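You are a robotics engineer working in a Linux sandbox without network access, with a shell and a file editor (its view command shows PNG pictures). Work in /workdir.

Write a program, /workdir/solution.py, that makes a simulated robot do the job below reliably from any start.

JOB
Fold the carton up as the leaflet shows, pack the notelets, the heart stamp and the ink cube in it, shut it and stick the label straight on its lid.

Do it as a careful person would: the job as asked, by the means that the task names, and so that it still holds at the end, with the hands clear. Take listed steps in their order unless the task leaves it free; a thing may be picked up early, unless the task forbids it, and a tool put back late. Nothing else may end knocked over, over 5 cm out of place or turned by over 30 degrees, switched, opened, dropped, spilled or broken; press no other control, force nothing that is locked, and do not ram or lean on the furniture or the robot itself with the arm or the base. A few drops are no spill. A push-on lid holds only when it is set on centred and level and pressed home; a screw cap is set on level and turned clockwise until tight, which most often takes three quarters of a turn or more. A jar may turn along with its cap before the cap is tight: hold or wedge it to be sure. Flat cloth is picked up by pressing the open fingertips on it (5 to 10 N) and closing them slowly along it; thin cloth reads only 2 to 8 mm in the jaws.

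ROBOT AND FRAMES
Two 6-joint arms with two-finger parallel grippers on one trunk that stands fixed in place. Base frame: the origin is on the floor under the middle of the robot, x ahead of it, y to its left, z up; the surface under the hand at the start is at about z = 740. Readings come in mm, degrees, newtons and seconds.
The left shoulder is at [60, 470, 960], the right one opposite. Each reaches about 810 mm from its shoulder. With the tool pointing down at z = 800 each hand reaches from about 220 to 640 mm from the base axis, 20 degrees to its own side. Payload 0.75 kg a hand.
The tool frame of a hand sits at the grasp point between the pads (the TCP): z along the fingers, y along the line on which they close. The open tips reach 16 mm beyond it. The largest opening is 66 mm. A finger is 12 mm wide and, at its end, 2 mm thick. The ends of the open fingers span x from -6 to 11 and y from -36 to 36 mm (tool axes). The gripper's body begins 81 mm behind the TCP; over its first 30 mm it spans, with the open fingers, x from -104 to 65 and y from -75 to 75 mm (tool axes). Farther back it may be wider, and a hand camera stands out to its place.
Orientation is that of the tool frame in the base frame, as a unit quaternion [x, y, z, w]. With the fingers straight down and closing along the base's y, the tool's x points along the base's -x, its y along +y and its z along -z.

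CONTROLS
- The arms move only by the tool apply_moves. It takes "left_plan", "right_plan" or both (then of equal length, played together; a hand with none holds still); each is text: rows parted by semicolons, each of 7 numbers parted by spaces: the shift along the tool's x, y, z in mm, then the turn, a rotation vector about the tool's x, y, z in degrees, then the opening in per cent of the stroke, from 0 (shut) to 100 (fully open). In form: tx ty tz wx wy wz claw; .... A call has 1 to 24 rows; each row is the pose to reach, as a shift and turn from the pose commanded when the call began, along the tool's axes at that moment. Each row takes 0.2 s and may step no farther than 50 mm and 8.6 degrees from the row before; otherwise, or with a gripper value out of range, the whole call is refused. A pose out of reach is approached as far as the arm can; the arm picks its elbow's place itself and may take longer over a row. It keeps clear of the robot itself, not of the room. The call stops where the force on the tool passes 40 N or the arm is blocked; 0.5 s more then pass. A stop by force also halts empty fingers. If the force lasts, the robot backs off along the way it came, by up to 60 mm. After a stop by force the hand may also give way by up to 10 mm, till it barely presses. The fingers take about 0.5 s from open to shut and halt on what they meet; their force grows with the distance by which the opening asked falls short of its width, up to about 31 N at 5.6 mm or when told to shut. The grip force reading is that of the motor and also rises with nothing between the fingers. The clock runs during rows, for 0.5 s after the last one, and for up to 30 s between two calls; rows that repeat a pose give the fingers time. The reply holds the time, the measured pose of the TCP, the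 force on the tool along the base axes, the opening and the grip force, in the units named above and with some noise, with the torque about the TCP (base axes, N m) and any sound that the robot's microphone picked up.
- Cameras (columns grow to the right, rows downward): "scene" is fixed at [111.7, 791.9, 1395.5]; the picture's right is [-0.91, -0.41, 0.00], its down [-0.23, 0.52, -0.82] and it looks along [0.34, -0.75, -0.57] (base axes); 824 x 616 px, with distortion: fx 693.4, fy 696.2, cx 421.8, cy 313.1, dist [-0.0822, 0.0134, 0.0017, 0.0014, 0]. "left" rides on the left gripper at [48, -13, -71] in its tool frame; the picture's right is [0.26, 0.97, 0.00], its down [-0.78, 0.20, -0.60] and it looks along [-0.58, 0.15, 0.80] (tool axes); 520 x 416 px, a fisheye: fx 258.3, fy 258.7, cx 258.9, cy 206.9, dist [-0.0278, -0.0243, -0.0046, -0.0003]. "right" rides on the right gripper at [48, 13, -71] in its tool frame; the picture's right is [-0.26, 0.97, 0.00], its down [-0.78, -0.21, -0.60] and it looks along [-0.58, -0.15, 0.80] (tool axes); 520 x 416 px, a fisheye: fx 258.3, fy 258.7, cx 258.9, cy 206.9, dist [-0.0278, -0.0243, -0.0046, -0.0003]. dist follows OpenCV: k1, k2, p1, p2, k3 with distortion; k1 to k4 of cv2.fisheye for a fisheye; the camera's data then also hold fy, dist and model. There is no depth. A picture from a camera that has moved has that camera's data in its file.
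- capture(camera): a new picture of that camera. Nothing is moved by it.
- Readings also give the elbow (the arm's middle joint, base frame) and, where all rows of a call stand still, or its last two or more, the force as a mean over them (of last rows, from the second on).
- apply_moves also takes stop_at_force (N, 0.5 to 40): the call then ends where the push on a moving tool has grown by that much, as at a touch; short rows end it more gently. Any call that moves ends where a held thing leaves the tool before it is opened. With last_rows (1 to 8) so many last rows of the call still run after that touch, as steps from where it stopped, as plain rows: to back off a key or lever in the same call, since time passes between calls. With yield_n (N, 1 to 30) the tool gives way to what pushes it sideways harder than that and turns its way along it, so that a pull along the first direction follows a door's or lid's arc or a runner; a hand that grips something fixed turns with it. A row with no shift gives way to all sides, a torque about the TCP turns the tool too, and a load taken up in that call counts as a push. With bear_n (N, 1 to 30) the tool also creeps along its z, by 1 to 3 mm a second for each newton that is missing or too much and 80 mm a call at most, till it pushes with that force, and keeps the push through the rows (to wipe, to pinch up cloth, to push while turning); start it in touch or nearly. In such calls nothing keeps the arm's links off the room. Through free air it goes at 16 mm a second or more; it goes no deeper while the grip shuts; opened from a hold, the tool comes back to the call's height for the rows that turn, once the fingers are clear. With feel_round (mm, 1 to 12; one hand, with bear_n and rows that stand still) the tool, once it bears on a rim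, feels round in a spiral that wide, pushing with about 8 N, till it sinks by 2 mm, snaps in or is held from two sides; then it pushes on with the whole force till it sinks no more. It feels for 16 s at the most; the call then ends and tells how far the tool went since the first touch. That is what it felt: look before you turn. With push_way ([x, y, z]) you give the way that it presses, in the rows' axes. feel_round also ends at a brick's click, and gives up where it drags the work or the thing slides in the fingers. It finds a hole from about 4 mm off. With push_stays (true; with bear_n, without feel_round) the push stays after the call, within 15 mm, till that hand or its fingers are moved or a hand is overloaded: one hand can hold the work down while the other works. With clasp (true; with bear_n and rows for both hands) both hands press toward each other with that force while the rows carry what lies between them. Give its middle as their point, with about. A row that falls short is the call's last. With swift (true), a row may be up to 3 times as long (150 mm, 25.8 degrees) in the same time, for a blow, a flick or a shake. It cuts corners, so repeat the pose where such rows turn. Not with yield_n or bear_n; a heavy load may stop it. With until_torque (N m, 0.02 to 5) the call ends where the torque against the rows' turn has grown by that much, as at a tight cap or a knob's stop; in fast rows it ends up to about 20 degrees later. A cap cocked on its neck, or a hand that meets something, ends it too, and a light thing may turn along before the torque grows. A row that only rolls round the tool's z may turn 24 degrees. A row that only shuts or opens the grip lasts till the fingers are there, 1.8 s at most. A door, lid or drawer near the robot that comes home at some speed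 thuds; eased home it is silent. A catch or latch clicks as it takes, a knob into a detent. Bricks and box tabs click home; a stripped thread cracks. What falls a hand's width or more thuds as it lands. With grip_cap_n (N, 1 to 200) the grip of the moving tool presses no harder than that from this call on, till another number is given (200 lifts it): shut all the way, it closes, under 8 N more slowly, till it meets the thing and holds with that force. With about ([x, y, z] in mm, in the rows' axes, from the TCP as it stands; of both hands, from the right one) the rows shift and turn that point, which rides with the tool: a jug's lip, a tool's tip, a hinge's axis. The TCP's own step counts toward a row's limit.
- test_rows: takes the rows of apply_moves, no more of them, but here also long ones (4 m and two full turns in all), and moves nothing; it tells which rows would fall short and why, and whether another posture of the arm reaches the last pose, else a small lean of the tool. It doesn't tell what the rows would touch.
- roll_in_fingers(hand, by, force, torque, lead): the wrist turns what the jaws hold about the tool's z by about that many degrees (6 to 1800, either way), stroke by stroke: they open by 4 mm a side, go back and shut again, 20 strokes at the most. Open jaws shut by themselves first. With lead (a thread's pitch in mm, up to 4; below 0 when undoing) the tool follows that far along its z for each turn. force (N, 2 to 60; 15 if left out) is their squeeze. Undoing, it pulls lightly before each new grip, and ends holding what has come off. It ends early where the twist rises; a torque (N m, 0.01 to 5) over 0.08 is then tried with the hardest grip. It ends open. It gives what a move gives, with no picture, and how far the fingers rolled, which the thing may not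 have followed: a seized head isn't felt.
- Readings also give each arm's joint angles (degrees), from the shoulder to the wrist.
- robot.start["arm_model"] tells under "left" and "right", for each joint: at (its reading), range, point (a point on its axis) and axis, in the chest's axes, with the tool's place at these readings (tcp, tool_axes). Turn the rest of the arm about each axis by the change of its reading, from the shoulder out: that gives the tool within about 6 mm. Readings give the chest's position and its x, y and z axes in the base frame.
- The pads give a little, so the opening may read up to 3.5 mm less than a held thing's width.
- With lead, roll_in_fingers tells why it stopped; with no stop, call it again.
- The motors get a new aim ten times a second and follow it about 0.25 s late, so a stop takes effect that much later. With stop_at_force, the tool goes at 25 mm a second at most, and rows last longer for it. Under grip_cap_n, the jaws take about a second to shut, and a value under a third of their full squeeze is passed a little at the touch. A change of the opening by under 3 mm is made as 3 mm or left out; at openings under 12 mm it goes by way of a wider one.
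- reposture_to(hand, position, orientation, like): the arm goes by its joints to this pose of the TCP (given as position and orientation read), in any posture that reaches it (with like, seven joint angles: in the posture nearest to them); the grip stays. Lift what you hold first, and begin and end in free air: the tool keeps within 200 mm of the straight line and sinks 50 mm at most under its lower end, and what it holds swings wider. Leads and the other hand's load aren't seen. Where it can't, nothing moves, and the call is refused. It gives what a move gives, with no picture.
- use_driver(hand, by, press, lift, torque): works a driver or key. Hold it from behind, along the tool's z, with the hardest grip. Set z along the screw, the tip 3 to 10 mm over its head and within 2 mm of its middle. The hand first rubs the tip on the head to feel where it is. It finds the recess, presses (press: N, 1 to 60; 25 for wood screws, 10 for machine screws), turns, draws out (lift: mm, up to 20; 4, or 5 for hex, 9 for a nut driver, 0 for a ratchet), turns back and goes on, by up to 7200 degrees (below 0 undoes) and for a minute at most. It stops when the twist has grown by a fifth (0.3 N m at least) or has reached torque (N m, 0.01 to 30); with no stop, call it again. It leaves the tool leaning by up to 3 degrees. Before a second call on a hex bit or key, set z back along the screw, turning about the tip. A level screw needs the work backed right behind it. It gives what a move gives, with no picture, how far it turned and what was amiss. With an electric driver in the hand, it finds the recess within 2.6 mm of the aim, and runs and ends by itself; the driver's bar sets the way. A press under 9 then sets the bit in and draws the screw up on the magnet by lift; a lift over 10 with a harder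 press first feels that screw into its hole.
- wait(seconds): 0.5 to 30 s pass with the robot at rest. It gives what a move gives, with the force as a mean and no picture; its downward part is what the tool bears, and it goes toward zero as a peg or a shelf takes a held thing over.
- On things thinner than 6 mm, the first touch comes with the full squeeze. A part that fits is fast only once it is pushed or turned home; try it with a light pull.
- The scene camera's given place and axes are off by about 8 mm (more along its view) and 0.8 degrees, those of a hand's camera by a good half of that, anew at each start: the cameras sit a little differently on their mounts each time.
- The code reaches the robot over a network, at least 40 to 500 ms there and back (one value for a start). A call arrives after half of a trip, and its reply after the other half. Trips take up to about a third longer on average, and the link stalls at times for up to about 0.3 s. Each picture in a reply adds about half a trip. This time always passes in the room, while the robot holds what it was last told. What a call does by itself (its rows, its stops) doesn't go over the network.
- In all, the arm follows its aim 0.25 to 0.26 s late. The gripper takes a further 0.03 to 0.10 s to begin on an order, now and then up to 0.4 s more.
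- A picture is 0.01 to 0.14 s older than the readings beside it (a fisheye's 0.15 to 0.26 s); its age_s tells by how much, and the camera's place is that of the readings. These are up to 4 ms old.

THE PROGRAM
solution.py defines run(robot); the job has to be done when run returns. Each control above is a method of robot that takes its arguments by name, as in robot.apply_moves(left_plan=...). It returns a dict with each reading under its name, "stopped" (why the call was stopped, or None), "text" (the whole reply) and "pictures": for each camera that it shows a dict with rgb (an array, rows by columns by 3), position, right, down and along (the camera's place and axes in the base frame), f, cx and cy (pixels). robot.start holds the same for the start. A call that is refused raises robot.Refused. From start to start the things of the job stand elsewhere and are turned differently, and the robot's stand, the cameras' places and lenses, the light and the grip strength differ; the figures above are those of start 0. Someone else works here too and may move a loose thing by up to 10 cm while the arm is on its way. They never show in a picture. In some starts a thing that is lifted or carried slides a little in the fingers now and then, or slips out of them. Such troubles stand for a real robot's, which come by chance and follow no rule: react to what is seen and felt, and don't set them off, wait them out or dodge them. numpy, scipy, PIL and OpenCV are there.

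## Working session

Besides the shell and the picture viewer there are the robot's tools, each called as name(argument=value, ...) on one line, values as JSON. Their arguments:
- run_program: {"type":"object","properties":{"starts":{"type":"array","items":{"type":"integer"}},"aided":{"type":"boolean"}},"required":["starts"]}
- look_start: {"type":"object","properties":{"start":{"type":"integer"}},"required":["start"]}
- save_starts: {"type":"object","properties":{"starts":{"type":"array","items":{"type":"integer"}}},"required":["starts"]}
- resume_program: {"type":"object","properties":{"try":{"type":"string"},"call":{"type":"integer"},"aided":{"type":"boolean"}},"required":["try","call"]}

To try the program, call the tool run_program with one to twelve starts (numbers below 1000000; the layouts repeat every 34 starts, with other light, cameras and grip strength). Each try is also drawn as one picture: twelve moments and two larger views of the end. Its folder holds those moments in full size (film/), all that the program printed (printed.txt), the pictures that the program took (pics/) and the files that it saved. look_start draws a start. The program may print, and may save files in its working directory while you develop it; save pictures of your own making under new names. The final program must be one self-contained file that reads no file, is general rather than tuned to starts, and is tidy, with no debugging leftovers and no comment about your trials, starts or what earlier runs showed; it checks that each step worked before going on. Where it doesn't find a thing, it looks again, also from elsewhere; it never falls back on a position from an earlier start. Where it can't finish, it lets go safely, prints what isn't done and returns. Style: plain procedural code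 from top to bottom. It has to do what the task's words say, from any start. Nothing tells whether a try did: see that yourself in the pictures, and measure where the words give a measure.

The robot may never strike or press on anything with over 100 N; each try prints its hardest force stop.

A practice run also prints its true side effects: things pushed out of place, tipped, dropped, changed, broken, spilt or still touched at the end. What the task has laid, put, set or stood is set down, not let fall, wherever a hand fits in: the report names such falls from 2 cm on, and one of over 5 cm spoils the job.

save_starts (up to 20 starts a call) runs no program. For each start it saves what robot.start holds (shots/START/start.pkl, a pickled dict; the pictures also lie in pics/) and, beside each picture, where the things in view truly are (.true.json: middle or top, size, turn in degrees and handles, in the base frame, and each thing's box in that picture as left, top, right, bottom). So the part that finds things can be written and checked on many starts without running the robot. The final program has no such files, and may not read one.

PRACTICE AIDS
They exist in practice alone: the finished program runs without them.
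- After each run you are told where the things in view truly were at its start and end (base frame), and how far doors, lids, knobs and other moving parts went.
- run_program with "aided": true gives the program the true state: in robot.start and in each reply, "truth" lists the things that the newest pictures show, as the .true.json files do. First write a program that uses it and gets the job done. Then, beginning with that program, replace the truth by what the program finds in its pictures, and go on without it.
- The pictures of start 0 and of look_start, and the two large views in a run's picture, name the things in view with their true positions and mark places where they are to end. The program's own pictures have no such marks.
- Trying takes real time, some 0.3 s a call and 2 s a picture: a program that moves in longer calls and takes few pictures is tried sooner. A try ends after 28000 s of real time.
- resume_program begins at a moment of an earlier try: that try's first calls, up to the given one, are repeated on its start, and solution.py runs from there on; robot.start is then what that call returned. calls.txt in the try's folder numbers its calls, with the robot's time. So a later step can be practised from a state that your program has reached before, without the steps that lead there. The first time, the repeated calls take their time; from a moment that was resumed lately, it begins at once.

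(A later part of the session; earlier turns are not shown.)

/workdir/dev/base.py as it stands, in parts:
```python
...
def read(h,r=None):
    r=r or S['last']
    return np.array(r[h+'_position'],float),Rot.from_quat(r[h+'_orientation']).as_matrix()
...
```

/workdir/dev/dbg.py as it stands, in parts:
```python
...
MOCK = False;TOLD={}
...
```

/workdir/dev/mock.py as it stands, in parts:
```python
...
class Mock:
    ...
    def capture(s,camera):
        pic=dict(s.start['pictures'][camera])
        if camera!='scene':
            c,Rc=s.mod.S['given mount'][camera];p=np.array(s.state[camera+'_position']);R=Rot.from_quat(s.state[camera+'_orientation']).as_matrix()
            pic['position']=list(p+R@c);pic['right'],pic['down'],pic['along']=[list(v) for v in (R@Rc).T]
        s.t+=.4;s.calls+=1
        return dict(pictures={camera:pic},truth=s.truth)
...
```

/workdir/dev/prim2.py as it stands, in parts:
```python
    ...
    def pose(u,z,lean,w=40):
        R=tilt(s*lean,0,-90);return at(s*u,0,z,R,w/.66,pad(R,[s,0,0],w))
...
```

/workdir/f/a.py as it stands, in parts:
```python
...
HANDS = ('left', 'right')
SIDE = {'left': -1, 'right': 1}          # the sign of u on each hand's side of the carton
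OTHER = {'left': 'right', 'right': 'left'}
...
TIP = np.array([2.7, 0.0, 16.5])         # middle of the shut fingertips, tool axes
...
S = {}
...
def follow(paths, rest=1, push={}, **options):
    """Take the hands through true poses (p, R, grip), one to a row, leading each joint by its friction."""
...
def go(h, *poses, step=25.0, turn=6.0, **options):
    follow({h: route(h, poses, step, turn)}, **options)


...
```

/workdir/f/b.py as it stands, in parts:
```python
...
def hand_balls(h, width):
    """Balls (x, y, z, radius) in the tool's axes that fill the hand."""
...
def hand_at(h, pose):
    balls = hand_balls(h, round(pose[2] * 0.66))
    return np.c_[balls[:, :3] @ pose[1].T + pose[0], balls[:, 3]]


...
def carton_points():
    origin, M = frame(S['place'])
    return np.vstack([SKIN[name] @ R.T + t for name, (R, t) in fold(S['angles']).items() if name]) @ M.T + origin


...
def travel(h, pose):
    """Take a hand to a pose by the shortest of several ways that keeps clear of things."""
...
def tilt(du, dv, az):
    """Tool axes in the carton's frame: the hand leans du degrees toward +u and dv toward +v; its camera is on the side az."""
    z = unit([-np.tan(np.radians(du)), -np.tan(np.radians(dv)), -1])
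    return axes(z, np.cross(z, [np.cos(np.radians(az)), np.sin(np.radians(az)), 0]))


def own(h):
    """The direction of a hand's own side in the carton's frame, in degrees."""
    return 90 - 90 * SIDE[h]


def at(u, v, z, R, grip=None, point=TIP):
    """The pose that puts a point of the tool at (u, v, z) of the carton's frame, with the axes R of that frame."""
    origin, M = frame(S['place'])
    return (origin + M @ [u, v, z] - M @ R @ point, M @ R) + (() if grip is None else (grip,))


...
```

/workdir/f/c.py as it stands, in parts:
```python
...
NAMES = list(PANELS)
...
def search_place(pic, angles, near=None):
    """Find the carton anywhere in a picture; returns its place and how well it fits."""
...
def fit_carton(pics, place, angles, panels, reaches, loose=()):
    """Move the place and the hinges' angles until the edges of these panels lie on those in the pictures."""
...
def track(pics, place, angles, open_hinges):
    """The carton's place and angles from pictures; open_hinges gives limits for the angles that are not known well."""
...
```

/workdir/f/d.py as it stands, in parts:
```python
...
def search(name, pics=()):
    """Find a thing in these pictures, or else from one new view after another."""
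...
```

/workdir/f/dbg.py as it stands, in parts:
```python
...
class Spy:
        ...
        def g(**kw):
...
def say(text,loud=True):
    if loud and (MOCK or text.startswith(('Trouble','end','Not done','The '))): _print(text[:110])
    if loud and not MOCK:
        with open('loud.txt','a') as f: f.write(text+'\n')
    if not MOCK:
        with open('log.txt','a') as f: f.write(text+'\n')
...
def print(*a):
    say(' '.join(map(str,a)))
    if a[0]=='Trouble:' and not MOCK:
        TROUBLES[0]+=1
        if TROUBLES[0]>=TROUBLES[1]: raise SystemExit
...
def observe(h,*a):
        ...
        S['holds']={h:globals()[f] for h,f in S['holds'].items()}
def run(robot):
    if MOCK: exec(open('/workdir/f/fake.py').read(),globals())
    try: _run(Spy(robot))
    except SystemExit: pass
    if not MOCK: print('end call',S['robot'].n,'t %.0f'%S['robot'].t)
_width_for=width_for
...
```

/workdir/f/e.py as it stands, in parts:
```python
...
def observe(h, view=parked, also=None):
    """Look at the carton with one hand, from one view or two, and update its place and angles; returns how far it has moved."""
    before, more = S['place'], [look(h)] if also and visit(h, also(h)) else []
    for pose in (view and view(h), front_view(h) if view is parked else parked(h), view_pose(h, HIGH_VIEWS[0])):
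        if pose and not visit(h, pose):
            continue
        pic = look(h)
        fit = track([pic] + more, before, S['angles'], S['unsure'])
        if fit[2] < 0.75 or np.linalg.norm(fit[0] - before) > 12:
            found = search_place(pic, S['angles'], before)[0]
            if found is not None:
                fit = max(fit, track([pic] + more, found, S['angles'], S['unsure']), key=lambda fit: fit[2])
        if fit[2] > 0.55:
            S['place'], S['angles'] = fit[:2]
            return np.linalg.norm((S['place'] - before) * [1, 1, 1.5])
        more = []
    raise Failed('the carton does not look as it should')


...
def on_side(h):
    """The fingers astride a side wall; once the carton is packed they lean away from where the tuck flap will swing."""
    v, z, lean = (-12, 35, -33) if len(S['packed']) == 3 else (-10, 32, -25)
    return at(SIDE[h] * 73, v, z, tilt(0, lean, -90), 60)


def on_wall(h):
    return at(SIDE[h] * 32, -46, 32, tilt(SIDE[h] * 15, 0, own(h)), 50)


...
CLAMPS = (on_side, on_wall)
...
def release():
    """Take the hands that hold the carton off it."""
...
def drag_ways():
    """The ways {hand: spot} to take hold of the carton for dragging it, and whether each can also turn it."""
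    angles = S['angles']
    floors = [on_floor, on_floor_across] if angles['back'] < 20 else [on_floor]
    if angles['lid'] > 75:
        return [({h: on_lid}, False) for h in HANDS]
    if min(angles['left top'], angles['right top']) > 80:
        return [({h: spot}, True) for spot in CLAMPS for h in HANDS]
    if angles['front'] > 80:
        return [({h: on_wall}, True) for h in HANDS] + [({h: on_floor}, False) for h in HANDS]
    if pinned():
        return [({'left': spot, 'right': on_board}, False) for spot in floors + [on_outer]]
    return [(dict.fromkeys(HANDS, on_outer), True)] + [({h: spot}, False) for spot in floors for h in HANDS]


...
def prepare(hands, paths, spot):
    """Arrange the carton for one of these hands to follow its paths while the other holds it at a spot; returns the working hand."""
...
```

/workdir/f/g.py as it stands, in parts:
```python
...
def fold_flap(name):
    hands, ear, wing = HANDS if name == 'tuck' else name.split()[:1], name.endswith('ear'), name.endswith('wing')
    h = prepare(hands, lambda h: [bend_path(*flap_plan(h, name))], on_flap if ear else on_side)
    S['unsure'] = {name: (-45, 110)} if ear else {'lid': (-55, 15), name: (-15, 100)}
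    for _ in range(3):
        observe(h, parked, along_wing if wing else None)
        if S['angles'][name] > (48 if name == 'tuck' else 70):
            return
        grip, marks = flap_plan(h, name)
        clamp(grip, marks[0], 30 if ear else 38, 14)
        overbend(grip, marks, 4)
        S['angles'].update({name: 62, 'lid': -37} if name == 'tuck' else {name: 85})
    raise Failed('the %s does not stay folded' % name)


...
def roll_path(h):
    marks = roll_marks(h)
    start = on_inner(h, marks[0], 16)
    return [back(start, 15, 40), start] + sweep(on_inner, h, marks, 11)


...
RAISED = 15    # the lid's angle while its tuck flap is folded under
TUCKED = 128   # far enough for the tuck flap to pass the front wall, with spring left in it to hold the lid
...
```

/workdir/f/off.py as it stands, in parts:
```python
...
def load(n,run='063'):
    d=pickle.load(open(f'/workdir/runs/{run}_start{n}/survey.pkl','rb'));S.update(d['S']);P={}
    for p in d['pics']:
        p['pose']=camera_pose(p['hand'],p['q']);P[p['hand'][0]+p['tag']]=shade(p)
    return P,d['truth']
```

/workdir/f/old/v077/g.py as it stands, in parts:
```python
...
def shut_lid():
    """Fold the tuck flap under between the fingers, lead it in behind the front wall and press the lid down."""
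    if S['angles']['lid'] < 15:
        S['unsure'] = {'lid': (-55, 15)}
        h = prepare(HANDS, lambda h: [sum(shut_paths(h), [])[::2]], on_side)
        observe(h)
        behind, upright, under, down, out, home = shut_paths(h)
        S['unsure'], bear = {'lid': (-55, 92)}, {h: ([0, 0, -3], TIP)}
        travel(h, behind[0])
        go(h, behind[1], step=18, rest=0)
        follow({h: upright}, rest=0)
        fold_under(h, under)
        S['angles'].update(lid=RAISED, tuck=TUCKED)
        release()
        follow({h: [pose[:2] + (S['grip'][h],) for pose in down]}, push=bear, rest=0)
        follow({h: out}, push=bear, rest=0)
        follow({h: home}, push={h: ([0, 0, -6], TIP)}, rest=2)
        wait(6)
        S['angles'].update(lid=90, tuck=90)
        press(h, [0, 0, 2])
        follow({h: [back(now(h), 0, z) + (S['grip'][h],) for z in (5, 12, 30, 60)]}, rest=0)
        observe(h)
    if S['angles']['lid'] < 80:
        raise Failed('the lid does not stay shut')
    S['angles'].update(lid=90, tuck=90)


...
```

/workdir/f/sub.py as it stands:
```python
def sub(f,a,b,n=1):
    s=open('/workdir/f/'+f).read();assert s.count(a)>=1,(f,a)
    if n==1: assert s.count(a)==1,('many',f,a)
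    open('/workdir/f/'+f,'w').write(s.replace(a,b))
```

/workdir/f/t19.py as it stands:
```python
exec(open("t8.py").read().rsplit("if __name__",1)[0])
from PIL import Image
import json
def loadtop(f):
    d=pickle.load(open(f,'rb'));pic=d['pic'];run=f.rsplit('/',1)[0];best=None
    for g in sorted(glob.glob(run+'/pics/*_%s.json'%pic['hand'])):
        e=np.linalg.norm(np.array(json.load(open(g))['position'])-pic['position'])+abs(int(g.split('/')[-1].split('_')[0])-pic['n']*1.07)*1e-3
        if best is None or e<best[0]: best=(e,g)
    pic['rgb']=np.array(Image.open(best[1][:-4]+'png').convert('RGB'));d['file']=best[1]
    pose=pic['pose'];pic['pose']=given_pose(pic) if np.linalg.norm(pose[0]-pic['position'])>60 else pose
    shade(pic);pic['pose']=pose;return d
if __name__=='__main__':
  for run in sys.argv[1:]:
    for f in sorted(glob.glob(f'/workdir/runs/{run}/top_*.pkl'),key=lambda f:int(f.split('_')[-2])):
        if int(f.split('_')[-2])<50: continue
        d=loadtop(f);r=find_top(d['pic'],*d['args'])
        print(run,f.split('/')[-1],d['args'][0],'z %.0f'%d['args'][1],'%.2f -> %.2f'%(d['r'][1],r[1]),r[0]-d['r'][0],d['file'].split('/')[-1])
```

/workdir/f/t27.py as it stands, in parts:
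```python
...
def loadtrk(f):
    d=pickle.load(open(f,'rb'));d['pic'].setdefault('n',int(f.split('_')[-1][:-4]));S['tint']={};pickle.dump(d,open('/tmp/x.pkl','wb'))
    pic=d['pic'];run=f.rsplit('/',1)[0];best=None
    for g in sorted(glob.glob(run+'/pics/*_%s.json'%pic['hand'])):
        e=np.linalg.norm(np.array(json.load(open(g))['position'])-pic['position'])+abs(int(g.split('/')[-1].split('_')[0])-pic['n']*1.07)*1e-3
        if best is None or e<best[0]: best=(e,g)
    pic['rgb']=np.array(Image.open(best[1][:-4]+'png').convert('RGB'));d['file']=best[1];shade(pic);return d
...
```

View /tmp/m.png

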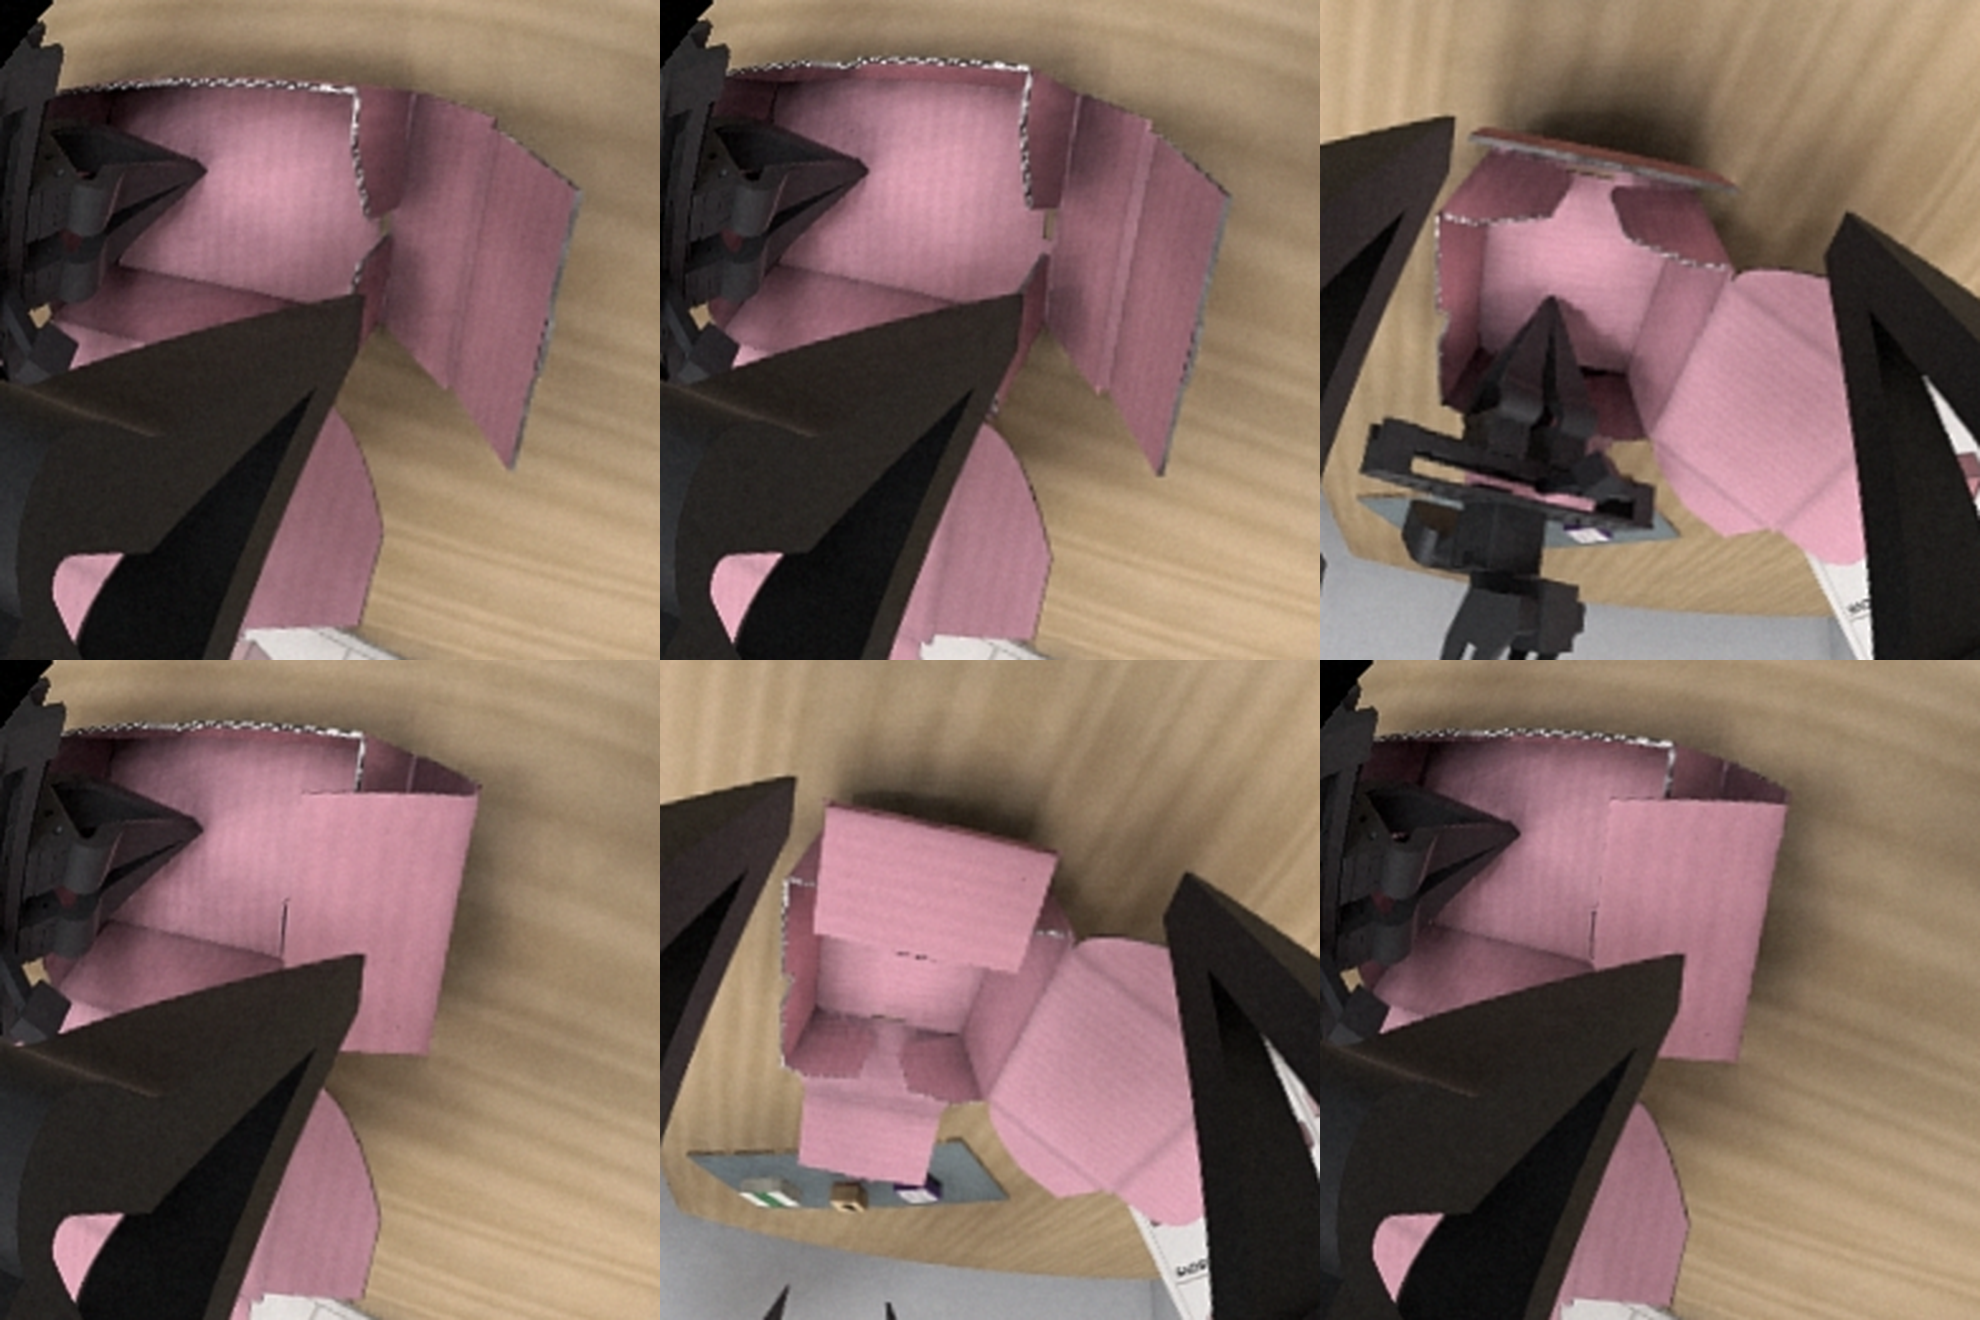

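```bash
cd /workdir/f; cat > t28.py <<'E'
exec(open("t27.py").read().rsplit("if __name__",1)[0])
import sys
def show(r,lo,hi,loose):
    for f in sorted(glob.glob(r+'/trk_*.pkl'),key=lambda f:int(f.split('_')[-1][:-4])):
        k=int(f.split('_')[-1][:-4])
        if lo<=k<=hi:
            d=loadtrk(f);place,A,q=d['fit'];A0=dict(A);p0=place
            for _ in range(4): place,A,q=fit_carton([d['pic']],place,A,np.ones(len(NAMES),bool),(8,5,4,3),loose)
            print(k,d['pic']['hand'][0],p0.round(1),place.round(1),'%.2f'%q,' '.join('%s %.0f>%.0f'%(''.join(w[0] for w in n.split()),A0[n],A[n]) for n in loose))
if __name__=='__main__':
    L=['front','back','left front ear','left back ear','left outer','left top','left inner']
    show('/workdir/runs/079_start168',190,540,L)
    print();show('/workdir/runs/079_start160',300,385,L)
E
python3 t28.py
```

```text
195 r [ 402.    -9.2 -116.9] [ 401.6   -9.1 -116.8] 0.84 f 91>91 b 79>79 lfe -16>-15 lbe -29>-26 lo 0>5 lt -0>-5 li -0>-4
201 r [ 402.    -9.3 -117. ] [ 401.9   -9.3 -116.9] 0.88 f 90>90 b 79>79 lfe -15>-15 lbe -29>-26 lo 0>4 lt -0>-4 li -0>-4
212 l [430.1  11.3 -91.2] [430.1  11.6 -91.2] 0.88 f 91>91 b 79>79 lfe -14>-14 lbe -26>-15 lo 1>3 lt 0>-3 li 0>-1
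215 l [430.2  11.4 -91.1] [430.2  11.6 -91.1] 0.87 f 91>91 b 79>79 lfe -14>-14 lbe -19>-15 lo 1>3 lt 0>-3 li 0>-0
220 l [429.4  11.2 -91.2] [429.3  11.  -91.2] 0.85 f 91>91 b 78>78 lfe -14>-15 lbe -16>-15 lo 1>4 lt 0>-5 li 0>-2
233 l [428.5  11.2 -90.9] [428.6  11.3 -90.9] 0.88 f 87>87 b 79>79 lfe 84>84 lbe -15>-15 lo 1>2 lt 0>-2 li 0>1
235 l [428.5  11.1 -90.9] [428.6  11.1 -90.9] 0.87 f 87>87 b 79>79 lfe 84>84 lbe -15>-15 lo 1>3 lt 0>-3 li 0>-0
247 l [427.   11.2 -90.2] [427.1  11.7 -90.2] 0.85 f 87>87 b 85>86 lfe 84>85 lbe 85>86 lo 2>2 lt 0>-1 li 0>2
253 r [426.6   9.3 -89.8] [426.5   9.5 -89.8] 0.89 f 87>87 b 85>85 lfe 85>86 lbe 86>90 lo 2>2 lt 0>-1 li 0>-1
258 r [426.5   9.9 -89.7] [426.5  10.  -89.7] 0.87 f 87>87 b 85>84 lfe 85>85 lbe 87>91 lo 1>0 lt -0>-0 li -0>-0
271 r [427.2  11.1 -89. ] [427.2  11.  -89. ] 0.90 f 89>89 b 84>84 lfe 84>83 lbe 87>87 lo 1>0 lt -0>0 li -0>1
277 r [427.1  11.  -89.1] [427.1  11.  -89. ] 0.93 f 89>89 b 84>84 lfe 85>86 lbe 88>88 lo 1>2 lt -0>-1 li -0>-1
288 l [402.4  -8.5 -90.7] [402.3  -8.3 -90.7] 0.90 f 90>90 b 83>83 lfe 85>86 lbe 86>85 lo 1>1 lt 0>-0 li 0>4
292 r [402.2 -11.  -90.3] [402.1 -11.  -90.3] 0.93 f 91>91 b 83>83 lfe 85>86 lbe 87>90 lo 1>2 lt -0>-1 li -0>-2
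297 r [402.1 -11.  -90.2] [402.2 -11.  -90.2] 0.93 f 91>91 b 83>83 lfe 86>86 lbe 88>90 lo 1>-1 lt -0>1 li -0>1
308 r [402.8 -10.8 -89.9] [402.7 -11.  -89.9] 0.94 f 90>90 b 85>85 lfe 86>85 lbe 88>89 lo 1>-0 lt -0>0 li -0>0
315 r [402.9 -10.7 -90. ] [402.9 -10.8 -90. ] 0.98 f 90>90 b 85>85 lfe 86>86 lbe 88>88 lo 1>0 lt -0>0 li -0>0
321 r [401.9  -9.4 -90. ] [401.9  -9.3 -90. ] 0.90 f 91>91 b 84>83 lfe 86>86 lbe 88>88 lo 1>1 lt -0>-0 li -0>-0
332 r [401.4  -7.8 -89.2] [401.4  -7.8 -89.2] 0.89 f 91>91 b 84>85 lfe 86>86 lbe 88>88 lo 1>1 lt -0>-0 li -0>-0
344 r [401.4  -7.4 -92. ] [401.4  -7.2 -92.1] 0.82 f 86>85 b 84>83 lfe 86>92 lbe 88>88 lo 1>5 lt -0>-0 li -0>-0
351 l [399.8  -6.1 -91.2] [399.9  -5.6 -91.2] 0.89 f 87>87 b 85>85 lfe 86>87 lbe 87>87 lo 1>-1 lt 0>3 li 0>6
357 l [398.   -9.5 -91.3] [398.   -9.8 -91.3] 0.92 f 88>87 b 83>82 lfe 83>82 lbe 86>86 lo 2>2 lt 0>-2 li -3>-2
368 l [397.8 -10.2 -92.1] [397.7 -11.2 -92.1] 0.85 f 88>88 b 85>85 lfe 84>81 lbe 86>85 lo -2>1 lt 0>-8 li 17>17
380 l [395.5  -9.2 -90.2] [395.5  -9.3 -90.2] 0.90 f 87>87 b 82>82 lfe 83>83 lbe 86>86 lo 46>47 lt 3>-2 li 5>9
382 l [395.4  -9.3 -90.1] [395.4  -9.4 -90.2] 0.86 f 87>87 b 82>82 lfe 82>82 lbe 86>86 lo 47>47 lt 3>-2 li 4>9
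425 l [387.5   9.2 -88.4] [387.4  10.3 -88.4] 0.47 f 84>84 b 82>68 lfe 83>91 lbe 86>86 lo 33>34 lt 50>49 li 80>81
428 l [394.9  -4.1 -88.5] [395.   -3.3 -88.5] 0.86 f 76>76 b 73>73 lfe 83>86 lbe 87>89 lo 47>46 lt 50>37 li -40>-30
475 l [390.5  -4.1 -88.3] [390.3  -4.3 -88.3] 0.87 f 80>80 b 70>68 lfe 83>86 lbe 87>87 lo 50>50 lt 49>30 li 45>65
527 l [391.6  -2.9 -88.2] [391.6  -2.9 -88.2] 0.91 f 79>79 b 70>70 lfe 83>86 lbe 86>83 lo 50>48 lt 49>34 li 52>59
531 l [391.7  -2.7 -88.2] [391.7  -2.9 -88.2] 0.88 f 79>79 b 71>71 lfe 83>87 lbe 86>83 lo 50>48 lt 49>33 li 53>60
537 l [389.9  -4.9 -88.5] [389.8  -5.  -88.5] 0.90 f 81>81 b 69>68 lfe 83>84 lbe 86>86 lo 50>50 lt 48>30 li 47>66

301 r [395.7   8.4 -90.6] [395.7   8.4 -90.6] 0.89 f 89>89 b 85>85 lfe 86>86 lbe 87>87 lo 1>1 lt -1>-1 li -1>-1
312 r [394.4   8.8 -89.7] [394.4   8.6 -89.7] 0.91 f 89>89 b 89>89 lfe 86>86 lbe 87>87 lo 1>1 lt -1>-1 li -1>-1
324 r [394.7   7.9 -92. ] [394.7   8.2 -92. ] 0.87 f 84>85 b 88>87 lfe 86>92 lbe 87>87 lo 1>12 lt -1>-1 li -1>-1
331 l [393.4   9.3 -91.1] [393.4   9.4 -91.1] 0.89 f 85>85 b 87>87 lfe 86>87 lbe 87>86 lo 2>7 lt -1>-8 li -1>-5
337 l [392.5   7.3 -91. ] [392.7   7.2 -90.9] 0.88 f 87>87 b 84>83 lfe 83>82 lbe 87>87 lo 3>4 lt -1>-3 li -2>0
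348 l [391.9   8.1 -91.4] [391.9   7.7 -91.4] 0.90 f 86>86 b 89>89 lfe 84>84 lbe 85>84 lo 2>3 lt -1>-4 li 10>13
360 l [391.    7.5 -89.4] [391.    7.2 -89.3] 0.92 f 85>85 b 85>84 lfe 82>81 lbe 86>86 lo 45>46 lt 3>-1 li 5>7
362 l [390.6   7.5 -89.6] [390.7   7.8 -89.6] 0.87 f 86>86 b 84>84 lfe 81>82 lbe 86>86 lo 45>46 lt 3>-1 li 5>9
379 l [389.2   7.7 -89.8] [389.2   7.3 -89.7] 0.89 f 83>83 b 84>84 lfe 81>81 lbe 83>81 lo 89>89 lt 90>84 li 97>104
```

```bash
cd /workdir/runs; python3 - <<'E'
import re,glob
for r in sorted(glob.glob('07[789]_start*')):
    L=open(r+'/log.txt').read().split('\n');out=[];h=None;n=0
    mx=max([int(x) for l in L for x in re.findall(r' g(\d+)',l)])
    for i,l in enumerate(L):
        m=re.match(r'#1[12] roll_side (\w)',l)
        if m: h=m[1];n=0;first=True
        if l.startswith('#13'): break
        if h and "'latch']" in l: n+=1
        if h and 'heard click' in l:
            m=re.search(h+r'\[\s*(\S+)\s+(\S+)\s+(\S+?)\s*\] e.*? w(\S+) g(\d+) f\[\s*\S+\s+\S+\s+(\S+?)\s*\]',L[i-1].split('] ',1)[1] if h=='l' else 'r['+L[i-1].split(' r[',1)[1])
            out.append('%s n%d u%s z%s w%s g%s f%s'%((h,n,m[1],m[3],m[4],m[5],m[6])))
    print(r,'gmax',mx,' | '.join(out))
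E
```

```text
077_start105 gmax 30 l n7 u-73.7 z22.4 w5.9 g16 f23. | r n7 u72. z30.2 w5.9 g17 f20.
077_start106 gmax 23 l n5 u-72.9 z22.9 w6.0 g14 f18. | r n7 u75. z27.3 w6.0 g13 f17.
077_start107 gmax 34 l n7 u-72.5 z26.9 w5.6 g18 f23. | r n8 u71.8 z28.3 w5.6 g21 f25.
077_start109 gmax 33 l n5 u-72.9 z25.5 w5.7 g18 f19. | r n6 u71.1 z26.8 w5.9 g18 f20.
077_start110 gmax 25 l n5 u-72.9 z26.3 w5.8 g13 f20. | r n7 u71.9 z29.4 w6.0 g13 f18.
077_start111 gmax 34 l n8 u-73.4 z29.9 w5.8 g18 f24. | r n8 u70.7 z31.7 w5.8 g19 f23.
077_start116 gmax 33 l n7 u-71.3 z31. w5.8 g17 f18. | r n8 u71.2 z26.8 w5.8 g18 f24.
077_start117 gmax 33 l n6 u-71.6 z29.2 w5.8 g17 f24. | r n8 u71.8 z31. w5.8 g18 f26.
077_start120 gmax 34 l n7 u-71.2 z29.1 w5.8 g18 f23. | r n7 u72.1 z24.9 w5.7 g18 f17.
077_start121 gmax 34 l n6 u-73.5 z25.2 w5.9 g14 f19. | r n7 u72.7 z29.3 w5.9 g15 f19.
077_start122 gmax 31 l n7 u-72.6 z32.2 w5.8 g18 f18. | r n8 u73. z27.6 w5.8 g16 f25.
077_start124 gmax 32 l n7 u-73.4 z26.2 w5.7 g18 f18. | r n6 u72. z29.9 w5.7 g17 f20.
078_start136 gmax 34 l n6 u-72.4 z29. w5.8 g18 f19. | r n6 u71. z26.2 w5.8 g17 f20.
078_start137 gmax 22 l n6 u-71.6 z27. w6.3 g12 f17. | r n7 u70.5 z26.7 w5.9 g12 f17.
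078_start138 gmax 27 l n7 u-72.1 z18.2 w5.7 g15 f18. | r n6 u71.5 z29.6 w6.0 g15 f18.
078_start142 gmax 34 l n6 u-74.1 z26.3 w5.8 g15 f18. | r n6 u73. z28.1 w5.8 g16 f19.
078_start146 gmax 34 l n6 u-74.1 z28.1 w5.9 g18 f20. | r n7 u70.6 z28.9 w5.7 g18 f20.
078_start147 gmax 33 l n6 u-72.5 z28.5 w6.0 g14 f17. | r n6 u70.7 z30.4 w6.0 g15 f19.
078_start148 gmax 34 l n7 u-72.4 z28.5 w5.7 g18 f24. | r n6 u71.2 z27.5 w5.7 g18 f20.
078_start149 gmax 34 l n6 u-77.3 z24. w5.7 g18 f19. | r n6 u72. z28.4 w5.7 g18 f19.
078_start152 gmax 26 l n7 u-72.3 z26.9 w6.0 g14 f19. | r n8 u71.6 z29.7 w6.0 g14 f18.
078_start153 gmax 23 l n6 u-74. z24.5 w6.1 g14 f16. | r n7 u70.6 z27.5 w6.1 g14 f16.
078_start157 gmax 34 l n5 u-74. z24.6 w5.7 g16 f18. | r n6 u72.4 z28.9 w5.7 g18 f20.
078_start159 gmax 27 l n5 u-72.8 z22.2 w6.1 g13 f17. | r n5 u71.1 z22.9 w6.1 g14 f17.
079_start160 gmax 34 l n5 u-74. z26.1 w5.8 g18 f22. | r n8 u72.1 z28.9 w5.8 g18 f25.
079_start161 gmax 28 l n7 u-72.5 z27.1 w5.6 g18 f22. | r n6 u72.2 z28.8 w5.8 g18 f19.
079_start162 gmax 33 l n5 u-71.6 z27.4 w5.9 g15 f17. | r n6 u70.6 z25.7 w5.8 g15 f18.
079_start163 gmax 34 l n7 u-74.5 z23.7 w5.9 g15 f23. | r n7 u72.1 z29.2 w5.9 g14 f18.
079_start164 gmax 30 l n5 u-71.9 z24.3 w5.9 g16 f19. | r n7 u72.7 z28.2 w5.8 g16 f17.
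079_start165 gmax 31 l n6 u-73.4 z26.6 w5.8 g19 f22. | r n8 u71.8 z28.7 w5.8 g19 f24.
079_start166 gmax 33 l n6 u-70.9 z26.8 w5.8 g20 f25. | r n6 u70.5 z27.8 w5.8 g21 f25.
079_start167 gmax 34 l n6 u-72.4 z26.3 w5.8 g18 f22. | r n7 u72. z27.1 w5.8 g18 f20.
079_start168 gmax 23 
079_start169 gmax 34 l n7 u-73.1 z28.5 w6.0 g15 f19. | r n7 u71.1 z32. w6.0 g15 f19.
079_start170 gmax 24 l n5 u-73.9 z24.9 w6.0 g13 f20. | r n6 u72.4 z29.2 w6.0 g14 f19.
079_start171 gmax 34 l n6 u-75.2 z23.8 w5.7 g18 f24. | r n7 u72.4 z27.2 w5.7 g18 f19.
```

```bash
cd /workdir/f; mkdir -p old/v079; cp a.py b.py c.py d.py e.py g.py old/v079/; diff old/v078/g.py g.py | sed -n '1,200p' | grep -n -A14 -B14 "down\[:3\]" | head -70; cat > t29.py <<'E'
for f in 'abcdeg': exec(open(f+'.py').read())
import pickle
S.update(pickle.load(open('/workdir/runs/079_start166/mark_15.pkl','rb')))
def gap(h,pose):
    b=hand_at(h,pose);loc=hand_balls(h,round(pose[2]*.66))
    b=b[loc[:,2]<-25]
    return (cKDTree(carton_points()).query(b[:,:3])[0]-b[:,3]).min()
base=dict(S['angles'])
for lid,tuck,packed in [(-17,3,0),(-5,3,0),(-37,62,0),(-28,62,3),(-15,70,3),(10,80,3),(25,85,3)]:
    S['angles']=dict(base,lid=lid,tuck=tuck);S['packed']=[1]*packed
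    o=[]
    for h in HANDS:
        o.append('side %.0f'%gap(h,on_side(h)))
        for u,lean in [(32,15),(0,15),(-18,15),(18,5)]:
            o.append('wall%d %.0f'%(u,gap(h,at(SIDE[h]*u,-46,32,tilt(SIDE[h]*lean,0,own(h)),50))))
    print(lid,tuck,' '.join(o))
E
python3 t29.py
```

```text
69->             fold_flap('tuck')
70->         S['unsure'] = {'lid': (-55, 25), 'tuck': (10, 110)}
71->         h = prepare(HANDS, lambda h: [sum(shut_paths(h), [])[::2]], on_side)
72-530c524,526
73-<         S['unsure'] = {'lid': (-55, 92)}
74----
75->         if S['angles']['tuck'] < 42:
76->             raise Failed('the tuck flap has sprung back')
77->         S['unsure'] = {'lid': (-55, 92), 'tuck': (10, 110)}
78-538c534,536
79-<         S['angles'].update(lid=raised_lid(), tuck=TUCKED)
80----
81->         S['angles'].update(lid=28, tuck=TUCKED)
82->         bear, down = {h: ([0, 0, -3], TIP)}, [pose[:2] + (S['grip'][h],) for pose in down]
83:>         follow({h: down[:3]}, push=bear, rest=0)
84-540,541c538
85-<         bear = {h: ([0, 0, -3], TIP)}
86-<         follow({h: [pose[:2] + (S['grip'][h],) for pose in down]}, push=bear, rest=0)
87----
88->         follow({h: down[3:]}, push=bear, rest=0)
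89-545a543
90->         S['unsure'] = {'lid': (-55, 92)}
91-595c593
92-<     path = [jaw(feeder_site(style), mark) for mark in [(-8, 35, 30), (-6, -7, 30), (10, 3, 0), (32, 80, 0)]]
93----
94->     path = [jaw(feeder_site(style), mark) for mark in [(-8, 35, 30), (-7, -10, 36), (10, 3, 0), (32, 80, 0)]]
95-611,614c609,612
96-<     go(h, jaw(site, (-8, 20, 30)), jaw(site, (-6, -7, 30)), step=15)
97-<     settle(h, 0.8, 3)
-17 3 side 12 wall32 3 wall0 19 wall-18 27 wall18 23 side 12 wall32 3 wall0 20 wall-18 27 wall18 23
-5 3 side 12 wall32 -1 wall0 17 wall-18 26 wall18 21 side 12 wall32 -1 wall0 18 wall-18 26 wall18 21
-37 62 side 12 wall32 20 wall0 25 wall-18 27 wall18 28 side 12 wall32 20 wall0 25 wall-18 27 wall18 28
-28 62 side 10 wall32 14 wall0 25 wall-18 27 wall18 28 side 10 wall32 14 wall0 25 wall-18 27 wall18 28
-15 70 side 10 wall32 2 wall0 12 wall-18 12 wall18 11 side 10 wall32 2 wall0 12 wall-18 12 wall18 11
10 80 side 10 wall32 -10 wall0 -14 wall-18 -14 wall18 -12 side 10 wall32 -10 wall0 -14 wall-18 -14 wall18 -12
25 85 side 10 wall32 -7 wall0 -9 wall-18 -9 wall18 -6 side 10 wall32 -7 wall0 -9 wall-18 -9 wall18 -6
```

```bash
cd /workdir/f; cat > /tmp/ed.py <<'E'
from sub import sub
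sub('e.py', """def on_wall(h):
    return at(SIDE[h] * 32, -46, 32,""", """def on_wall(h):
    \"\"\"The fingers astride the front wall, so that the leaning hand stays between the wings.\"\"\"
    return at(-SIDE[h] * 18, -46, 32,""")
sub('e.py', """        return [({h: spot}, True) for spot in CLAMPS for h in HANDS]
""", """        overhung = angles['tuck'] > 30 and angles['lid'] > -12
        return [({h: spot}, True) for spot in ([on_side] if overhung else CLAMPS) for h in HANDS]
""")
sub('e.py', """        if fit[2] < 0.75 or np.linalg.norm(fit[0] - before) > 12:
            found = search_place(pic, S['angles'], before)[0]
            if found is not None:
                fit = max(fit, track([pic] + more, found, S['angles'], S['unsure']), key=lambda fit: fit[2])
""", """        halfway = {**S['angles'], **{name: np.mean(limits) for name, limits in S['unsure'].items()}}
        for angles, doubtful in ((S['angles'], fit[2] < 0.75 or np.linalg.norm(fit[0] - before) > 12), (halfway, S['unsure'])):
            found = search_place(pic, angles, before)[0] if doubtful and (angles is not halfway or fit[2] < 0.65) else None
            if found is not None:
                fit = max(fit, track([pic] + more, found, angles, S['unsure']), key=lambda fit: fit[2])
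""")
sub('g.py', """        S['angles'].update(lid=28, tuck=TUCKED)
        bear, down = {h: ([0, 0, -3], TIP)}, [pose[:2] + (S['grip'][h],) for pose in down]
        follow({h: down[:3]}, push=bear, rest=0)
        release()
        follow({h: down[3:]}, push=bear, rest=0)
""", """        S['angles'].update(lid=RAISED, tuck=TUCKED)
        release()
        bear = {h: ([0, 0, -3], TIP)}
        follow({h: [pose[:2] + (S['grip'][h],) for pose in down]}, push=bear, rest=0)
""")
sub('g.py', """> (48 if name == 'tuck' else 70):""", """> (48 if name == 'tuck' else 76 if wing else 70):""")
E
PYTHONPATH=/workdir/f python3 /tmp/ed.py; grep -h " [lr]w [0-9]" /workdir/runs/07[789]_*/loud.txt /workdir/runs/07[789]_*/log.txt | grep -oE " [lr]w [0-9]+/[0-9a-z]+" | awk '{print $2}' | sort -n | uniq -c | tr '\n' ';'; ./lg 078_start142 $(grep "^#19" ../runs/078_start142/log.txt | awk '{print $4}') 2000 | head -32 | cut -c1-170
```

```text
      1 0/0;      8 0/nan;      3 1/22;      1 1/23;      4 1/24;      9 1/32;      2 1/nan;      2 2/18;      5 2/22;      3 2/23;      1 2/24;      4 2/26;      4 2/28;      4 2/30;      1 2/32;      4 3/18;      5 3/22;      4 3/24;      4 3/27;      5 3/28;      1 3/nan;      1 4/22;      1 4/24;      1 4/27;      1 4/nan;      2 5/24;      1 5/27;      1 5/4;      2 5/nan;      1 6/24;      1 6/nan;      1 7/nan;      1 8/8;      1 9/21;      2 10/27;      1 10/nan;      1 12/nan;      1 13/21;      1 15/27;      1 18/18;      1 18/nan;      1 19/nan;      1 20/21;      2 21/nan;      1 22/21;      1 23/nan;      1 24/24;      3 24/nan;      2 25/nan;      1 26/nan;      1 84/84;      3 84/nan;      7 85/84;     13 85/nan;      9 86/84;      3 86/85;     29 86/nan;      2 87/84;      1 87/85;      2 87/nan; 625 prepare, touch, travel r 73.9 -15.5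 100.7 e 0.9 10.1 -5.3 w39.2 g0 f 6. 9. -4. 
 626 prepare, touch, travel r 72.7 -26.3 107.8 e-0.3 -0.7 1.8 w39.2 g0 f 5. 9. -3. 
 628 l q0.82 379 11 -71 eNone li -41/nan
 629 prepare, touch, go r 70.8 -11.5 46.1 e-2.2 0.5 3.1 w39.2 g0 f-3. -6. 3. 
 630 prepare, touch, go r 71. -11.1 37.8 e-2. 0.9 2.8 w39.2 g0 f-4. -6. 3. 
 631 prepare, touch, go r70. -9. 38.1 e-3. 3. 3.1 w5.8 g20 f-3. -4. 2. 
 632 prepare, touch, press r70.9 -9. 38. e 0.9 0. -0.1 w5.8 g20 f0. 1. 4. 
 634 l q0.81 379 15 -71 eNone li -40/nan
 635 shut_lid, travel r 74.6 -10. 37.9 e 0.9 -0.1 -0.2 w5.8 g20 f1. 1. 3. 
 636 shut_lid, go l-14.6 79.5 92. e 0.4 -2.1 0. w66.0 g0 f 2. -1. 3. r 74.6 -10. 37.9 e 0.9 -0.1 -0.2 w5.8 g20 f0. 0. 4. 
 637 shut_lid l-16.2 18.4 128.9 e-1.2 3.9 -0.9 w48.0 g0 f-14. 10. 0. r 74.5 -10.2 37.9 e 0.8 -0.3 -0.2 w5.8 g20 f0. 1. 3. 
 638 shut_lid, fold_under l-15.7 11.8 113.5 e-0.7 -4.1 -4.6 w32.2 g1 f 10. -10. -0. r 74.6 -10. 37.9 e 0.9 -0.1 -0.2 w5.8 g21 f0. 0. 3. 
 width for 124: 27.7 now 32.2
 width for 128: 26.0 now 32.2
 639 shut_lid, fold_under l-15.2 13.2 111. e-0.2 -5.4 -4.1 w25.4 g1 f 7. -9. 0. r 74.5 -10.1 37.9 e 0.8 -0.2 -0.2 w5.8 g20 f2. 1. 3. 
 width for 124: 27.4 now 25.4
 width for 124: 27.4 now 25.4
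 width for 120: 29.0 now 25.4
 640 shut_lid, fold_under l-15.2 13.7 111.2 e-0.2 -4.9 -3.9 w25.4 g1 f 9. -11. 1. r 74.5 -10.1 37.9 e 0.8 -0.2 -0.2 w5.8 g20 f0. 0. 3. 
 641 shut_lid, release, press l-15.3 13.8 111.3 e-0.3 -4.7 -3.8 w25.4 g1 f 10. -10. 0. r74.5 -9.6 38.1 e0. 0.4 0.2 w5.8 g20 f 2. 1. -2. 
 642 shut_lid, release l-15.4 14.2 111.9 e-0.4 -4.3 -3.3 w25.6 g1 f 4. -6. 0. r109.1 -32.9 77.9 e-0.7 1.5 2.2 w36.8 g0 f 4. 7. -4. 
 643 release, visit, travel l-15.6 14.9 112.5 e-0.6 -3.7 -2.7 w25.6 g2 f 4. -5. -1. 
 644 shut_lid l-16.6 -22. 59.5 e-1.6 0.1 -3.8 w25.8 g2 f-0. 1. 3. 
 645 shut_lid l-17.5 -40.9 65.2 e-2.5 2. -4.5 w57.6 g0 f 5. -8. -0. 
 646 shut_lid l-18.9 -44.7 49.4 e-3.9 0.8 -2.1 w57.6 g0 f 0. 1. 13. 
 647 shut_lid, wait l-18.5 -44.6 49.4 e-3.5 0.9 -2. w57.6 g0 f 1. 1. 13. 
 648 shut_lid, press l-17.8 -44.2 49.6 e0.7 0.4 0.2 w57.6 g0 f 3. -5. -1. 
 649 shut_lid l-17.7 -44.2 107.1 e 0.1 0. -2.5 w57.6 g0 f 0. -0. -5. 
 650 observe, visit, travel 
 652 l q0.84 372 17 -70 eNone li 90/nan
#20 stick_label call 652 t 1162
 653 peel_label, view_thing, travel 
```

```bash
cd /workdir/f; cat > /tmp/ed.py <<'E'
from sub import sub
sub('e.py', """        for angles, doubtful in ((S['angles'], fit[2] < 0.75 or np.linalg.norm(fit[0] - before) > 12), (halfway, S['unsure'])):
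            found = search_place(pic, angles, before)[0] if doubtful and (angles is not halfway or fit[2] < 0.65) else None
            if found is not None:
                fit = max(fit, track([pic] + more, found, angles, S['unsure']), key=lambda fit: fit[2])
""", """        for angles in (S['angles'], halfway)[:1 + bool(S['unsure'])]:
            if fit[2] < 0.75 or np.linalg.norm(fit[0] - before) > 12:
                found = search_place(pic, angles, before)[0]
                if found is not None:
                    fit = max(fit, track([pic] + more, found, angles, S['unsure']), key=lambda fit: fit[2])
""")
E
PYTHONPATH=/workdir/f python3 /tmp/ed.py; cat > t30.py <<'E'
exec(open("t27.py").read().rsplit("if __name__",1)[0])
import time
r='/workdir/runs/079_start166'
for f in sorted(glob.glob(r+'/trk_*.pkl'),key=lambda f:int(f.split('_')[-1][:-4]))[-9:]:
    d=loadtrk(f);pic=d['pic'];before=np.array(pickle.load(open(r+'/mark_19.pkl','rb'))['place']) if 0 else d['place']
    A=d['angles'];U=d['unsure'];H={**A,**{n:np.mean(l) for n,l in U.items()}};o=[]
    for a in (A,H):
        t=time.process_time();found=search_place(pic,a,before)[0];fit=track([pic],found,dict(a),U);o.append('%s lid %.0f tuck %.0f q%.2f %.1fs'%(fit[0].round(),fit[1]['lid'],fit[1]['tuck'],fit[2],time.process_time()-t))
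    print(f[-7:],before.round(),list(U),'lid %.0f'%A['lid'],' | '.join(o))
E
python3 t30.py; tail -12 ../runs/079_start166/loud.txt
```

```text
807.pkl [356. -66. -76.] ['lid'] lid 90 [362. -91. -70.] lid 87 tuck 90 q0.44 0.3s | [313.  46. -71.] lid -2 tuck 88 q0.82 0.4s
810.pkl [360.   4. -92.] ['lid'] lid 90 [368.  -7. -90.] lid 33 tuck 90 q0.23 0.3s | [ 311.   49. -132.] lid -22 tuck 90 q0.29 0.4s
813.pkl [370.  38. -96.] ['lid'] lid 90 [382.  46. -98.] lid 36 tuck 90 q0.18 0.3s | [348.  54. -73.] lid 19 tuck 89 q0.44 0.4s
816.pkl [348. -65. -72.] ['lid'] lid 90 [361. -89. -70.] lid 95 tuck 90 q0.42 0.3s | [313.  46. -71.] lid -2 tuck 88 q0.81 0.5s
819.pkl [365.  -3. -91.] ['lid'] lid 90 [351.   3. -98.] lid 29 tuck 90 q0.23 0.4s | [ 312.   49. -132.] lid -18 tuck 90 q0.34 0.4s
822.pkl [ 371.   42. -104.] ['lid'] lid 90 [ 368.   48. -100.] lid 23 tuck 90 q0.17 0.3s | [348.  54. -73.] lid 19 tuck 89 q0.45 0.4s
825.pkl [347. -61. -65.] ['lid'] lid 90 [361. -89. -70.] lid 95 tuck 90 q0.41 0.4s | [313.  46. -71.] lid -2 tuck 88 q0.80 0.5s
828.pkl [ 362.    4. -108.] ['lid'] lid 90 [ 363.   -1. -106.] lid 38 tuck 90 q0.27 0.4s | [ 275.   65. -162.] lid -40 tuck 90 q0.42 0.4s
831.pkl [ 367.   46. -103.] ['lid'] lid 90 [ 354.   42. -115.] lid 17 tuck 90 q0.17 0.3s | [349.  54. -73.] lid 20 tuck 89 q0.45 0.4s
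 [792] l q0.14 [377  73 -71] eNone li 90/nan
Trouble: the carton does not look as it should
 [804] l q0.36 [377  73 -71] eNone li 90/nan
Trouble: the carton does not look as it should
 [813] l q0.14 [377  73 -71] eNone li 90/nan
Trouble: the carton does not look as it should
 [822] l q0.15 [377  73 -71] eNone li 90/nan
Trouble: the carton does not look as it should
 [831] l q0.19 [377  73 -71] eNone li 90/nan
Trouble: the carton does not look as it should
Not done: shutting the lid; sticking the label on; pressing the label down
end call 833 t 1652
```

```bash
cd /workdir/f; cat b; cat allmock; python3 - <<'E'
s=open('dbg.py').read()
s=s.replace("def run(robot):\n","def run(robot):\n    global RESUME,STOP\n    if not MOCK and robot.start.get('time',0)<1: RESUME=None;STOP=99\n    elif not MOCK and os.path.exists('/workdir/f/exp.py'): exec(open('/workdir/f/exp.py').read(),globals())\n")
open('dbg.py','w').write(s)
E
cat > exp.py <<'E'
def roll_side(h):
    prepare([h], lambda h: [roll_path(h)], on_base)
    S['unsure'] = {h + ' outer': (20, 95), h + ' inner': (-40, 100)}
    observe(h, front_view)
    path = roll_path(h)
    travel(h, path[0])
    go(h, path[1], step=15, rest=0)
    say('rows %d' % len(path[2:]))
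    follow({h: path[2:]}, rest=0)
    S['robot'].capture(camera='scene');S['robot'].capture(camera=h);S['robot'].capture(camera=OTHER[h])
    raise SystemExit
E
./allmock 2>&1 | tail -40
```

```text
cd /workdir/f; cat a.py b.py c.py d.py e.py g.py dbg.py > ../solution.py; echo "$1" >> ../solution.py; python3 -m pyflakes ../solution.py 2>/dev/null | head; python3 -c "exec(open('/workdir/solution.py').read())"
cd /workdir/f; for n in ${@:-$(seq 0 33)}; do echo $n; done | xargs -P2 -I{} sh -c 'OMP_NUM_THREADS=1 OPENBLAS_NUM_THREADS=1 python3 ../dev/mock.py {} > /tmp/mock_{}.txt 2>&1'
python3 - ${@:-$(seq 0 33)} <<'P'
import sys,re
for n in sys.argv[1:]:
    L=open(f'/tmp/mock_{n}.txt').read().splitlines();out=[];k=0
    for l in L:
        if l.startswith('#'):
            k=int(l.split()[0][1:])+1;c=int(re.search(r'cost (\S+)',l)[1].replace('inf','999'))
            if c>5 and k<16 or c>5 and k==20: out.append('#%d:%d'%(k-1,c))
        elif 'TRAVEL' in l: out.append('#%d T%s'%(k,re.sub('[a-z]{4,} ?','',l[10:]).replace(' ','/')))
        elif 'Trouble' in l and (not out or l[9:40] not in out[-1]): out.append('#%d %s'%(k,l[9:90]))
        elif 'Error' in l or 'could not' in l: out.append(l)
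    print(n,'drags',sum('drag ' in l for l in L),L[-1].split('time')[-1],' '.join(out)[:400])
P
0 drags 7  1174 calls 683 
1 drags 6  1176 calls 674 
2 drags 9  1228 calls 714 
3 drags 10  1285 calls 739 
4 drags 8  1230 calls 710 
5 drags 13  1341 calls 773 
6 drags 6  1164 calls 670 
7 drags 7  1177 calls 680 
8 drags 11  1280 calls 743 
9 drags 10  1265 calls 733 
10 drags 10  1306 calls 733 
11 drags 7  1196 calls 687 
12 drags 9  1249 calls 714 
13 drags 9  1218 calls 709 
14 drags 10  1263 calls 724 
15 drags 13  1383 calls 803 #1:20
16 drags 9  1226 calls 712 
17 drags 10  1290 calls 748 #1:6
18 drags 8  1233 calls 716 
19 drags 15  1407 calls 820 #1:7
20 drags 15  1425 calls 834 
21 drags 6  1158 calls 657 
22 drags 11  1338 calls 758 #1:6 #6:6
23 drags 7  1194 calls 685 
24 drags 6  1178 calls 671 
25 drags 6  1165 calls 669 
26 drags 5  1151 calls 646 
27 drags 9  1252 calls 715 
28 drags 7  1174 calls 677 
29 drags 6  1177 calls 664 
30 drags 9  1222 calls 710 
31 drags 12  1334 calls 775 
32 drags 7  1187 calls 684 
33 drags 10  1291 calls 748 #1:6
```

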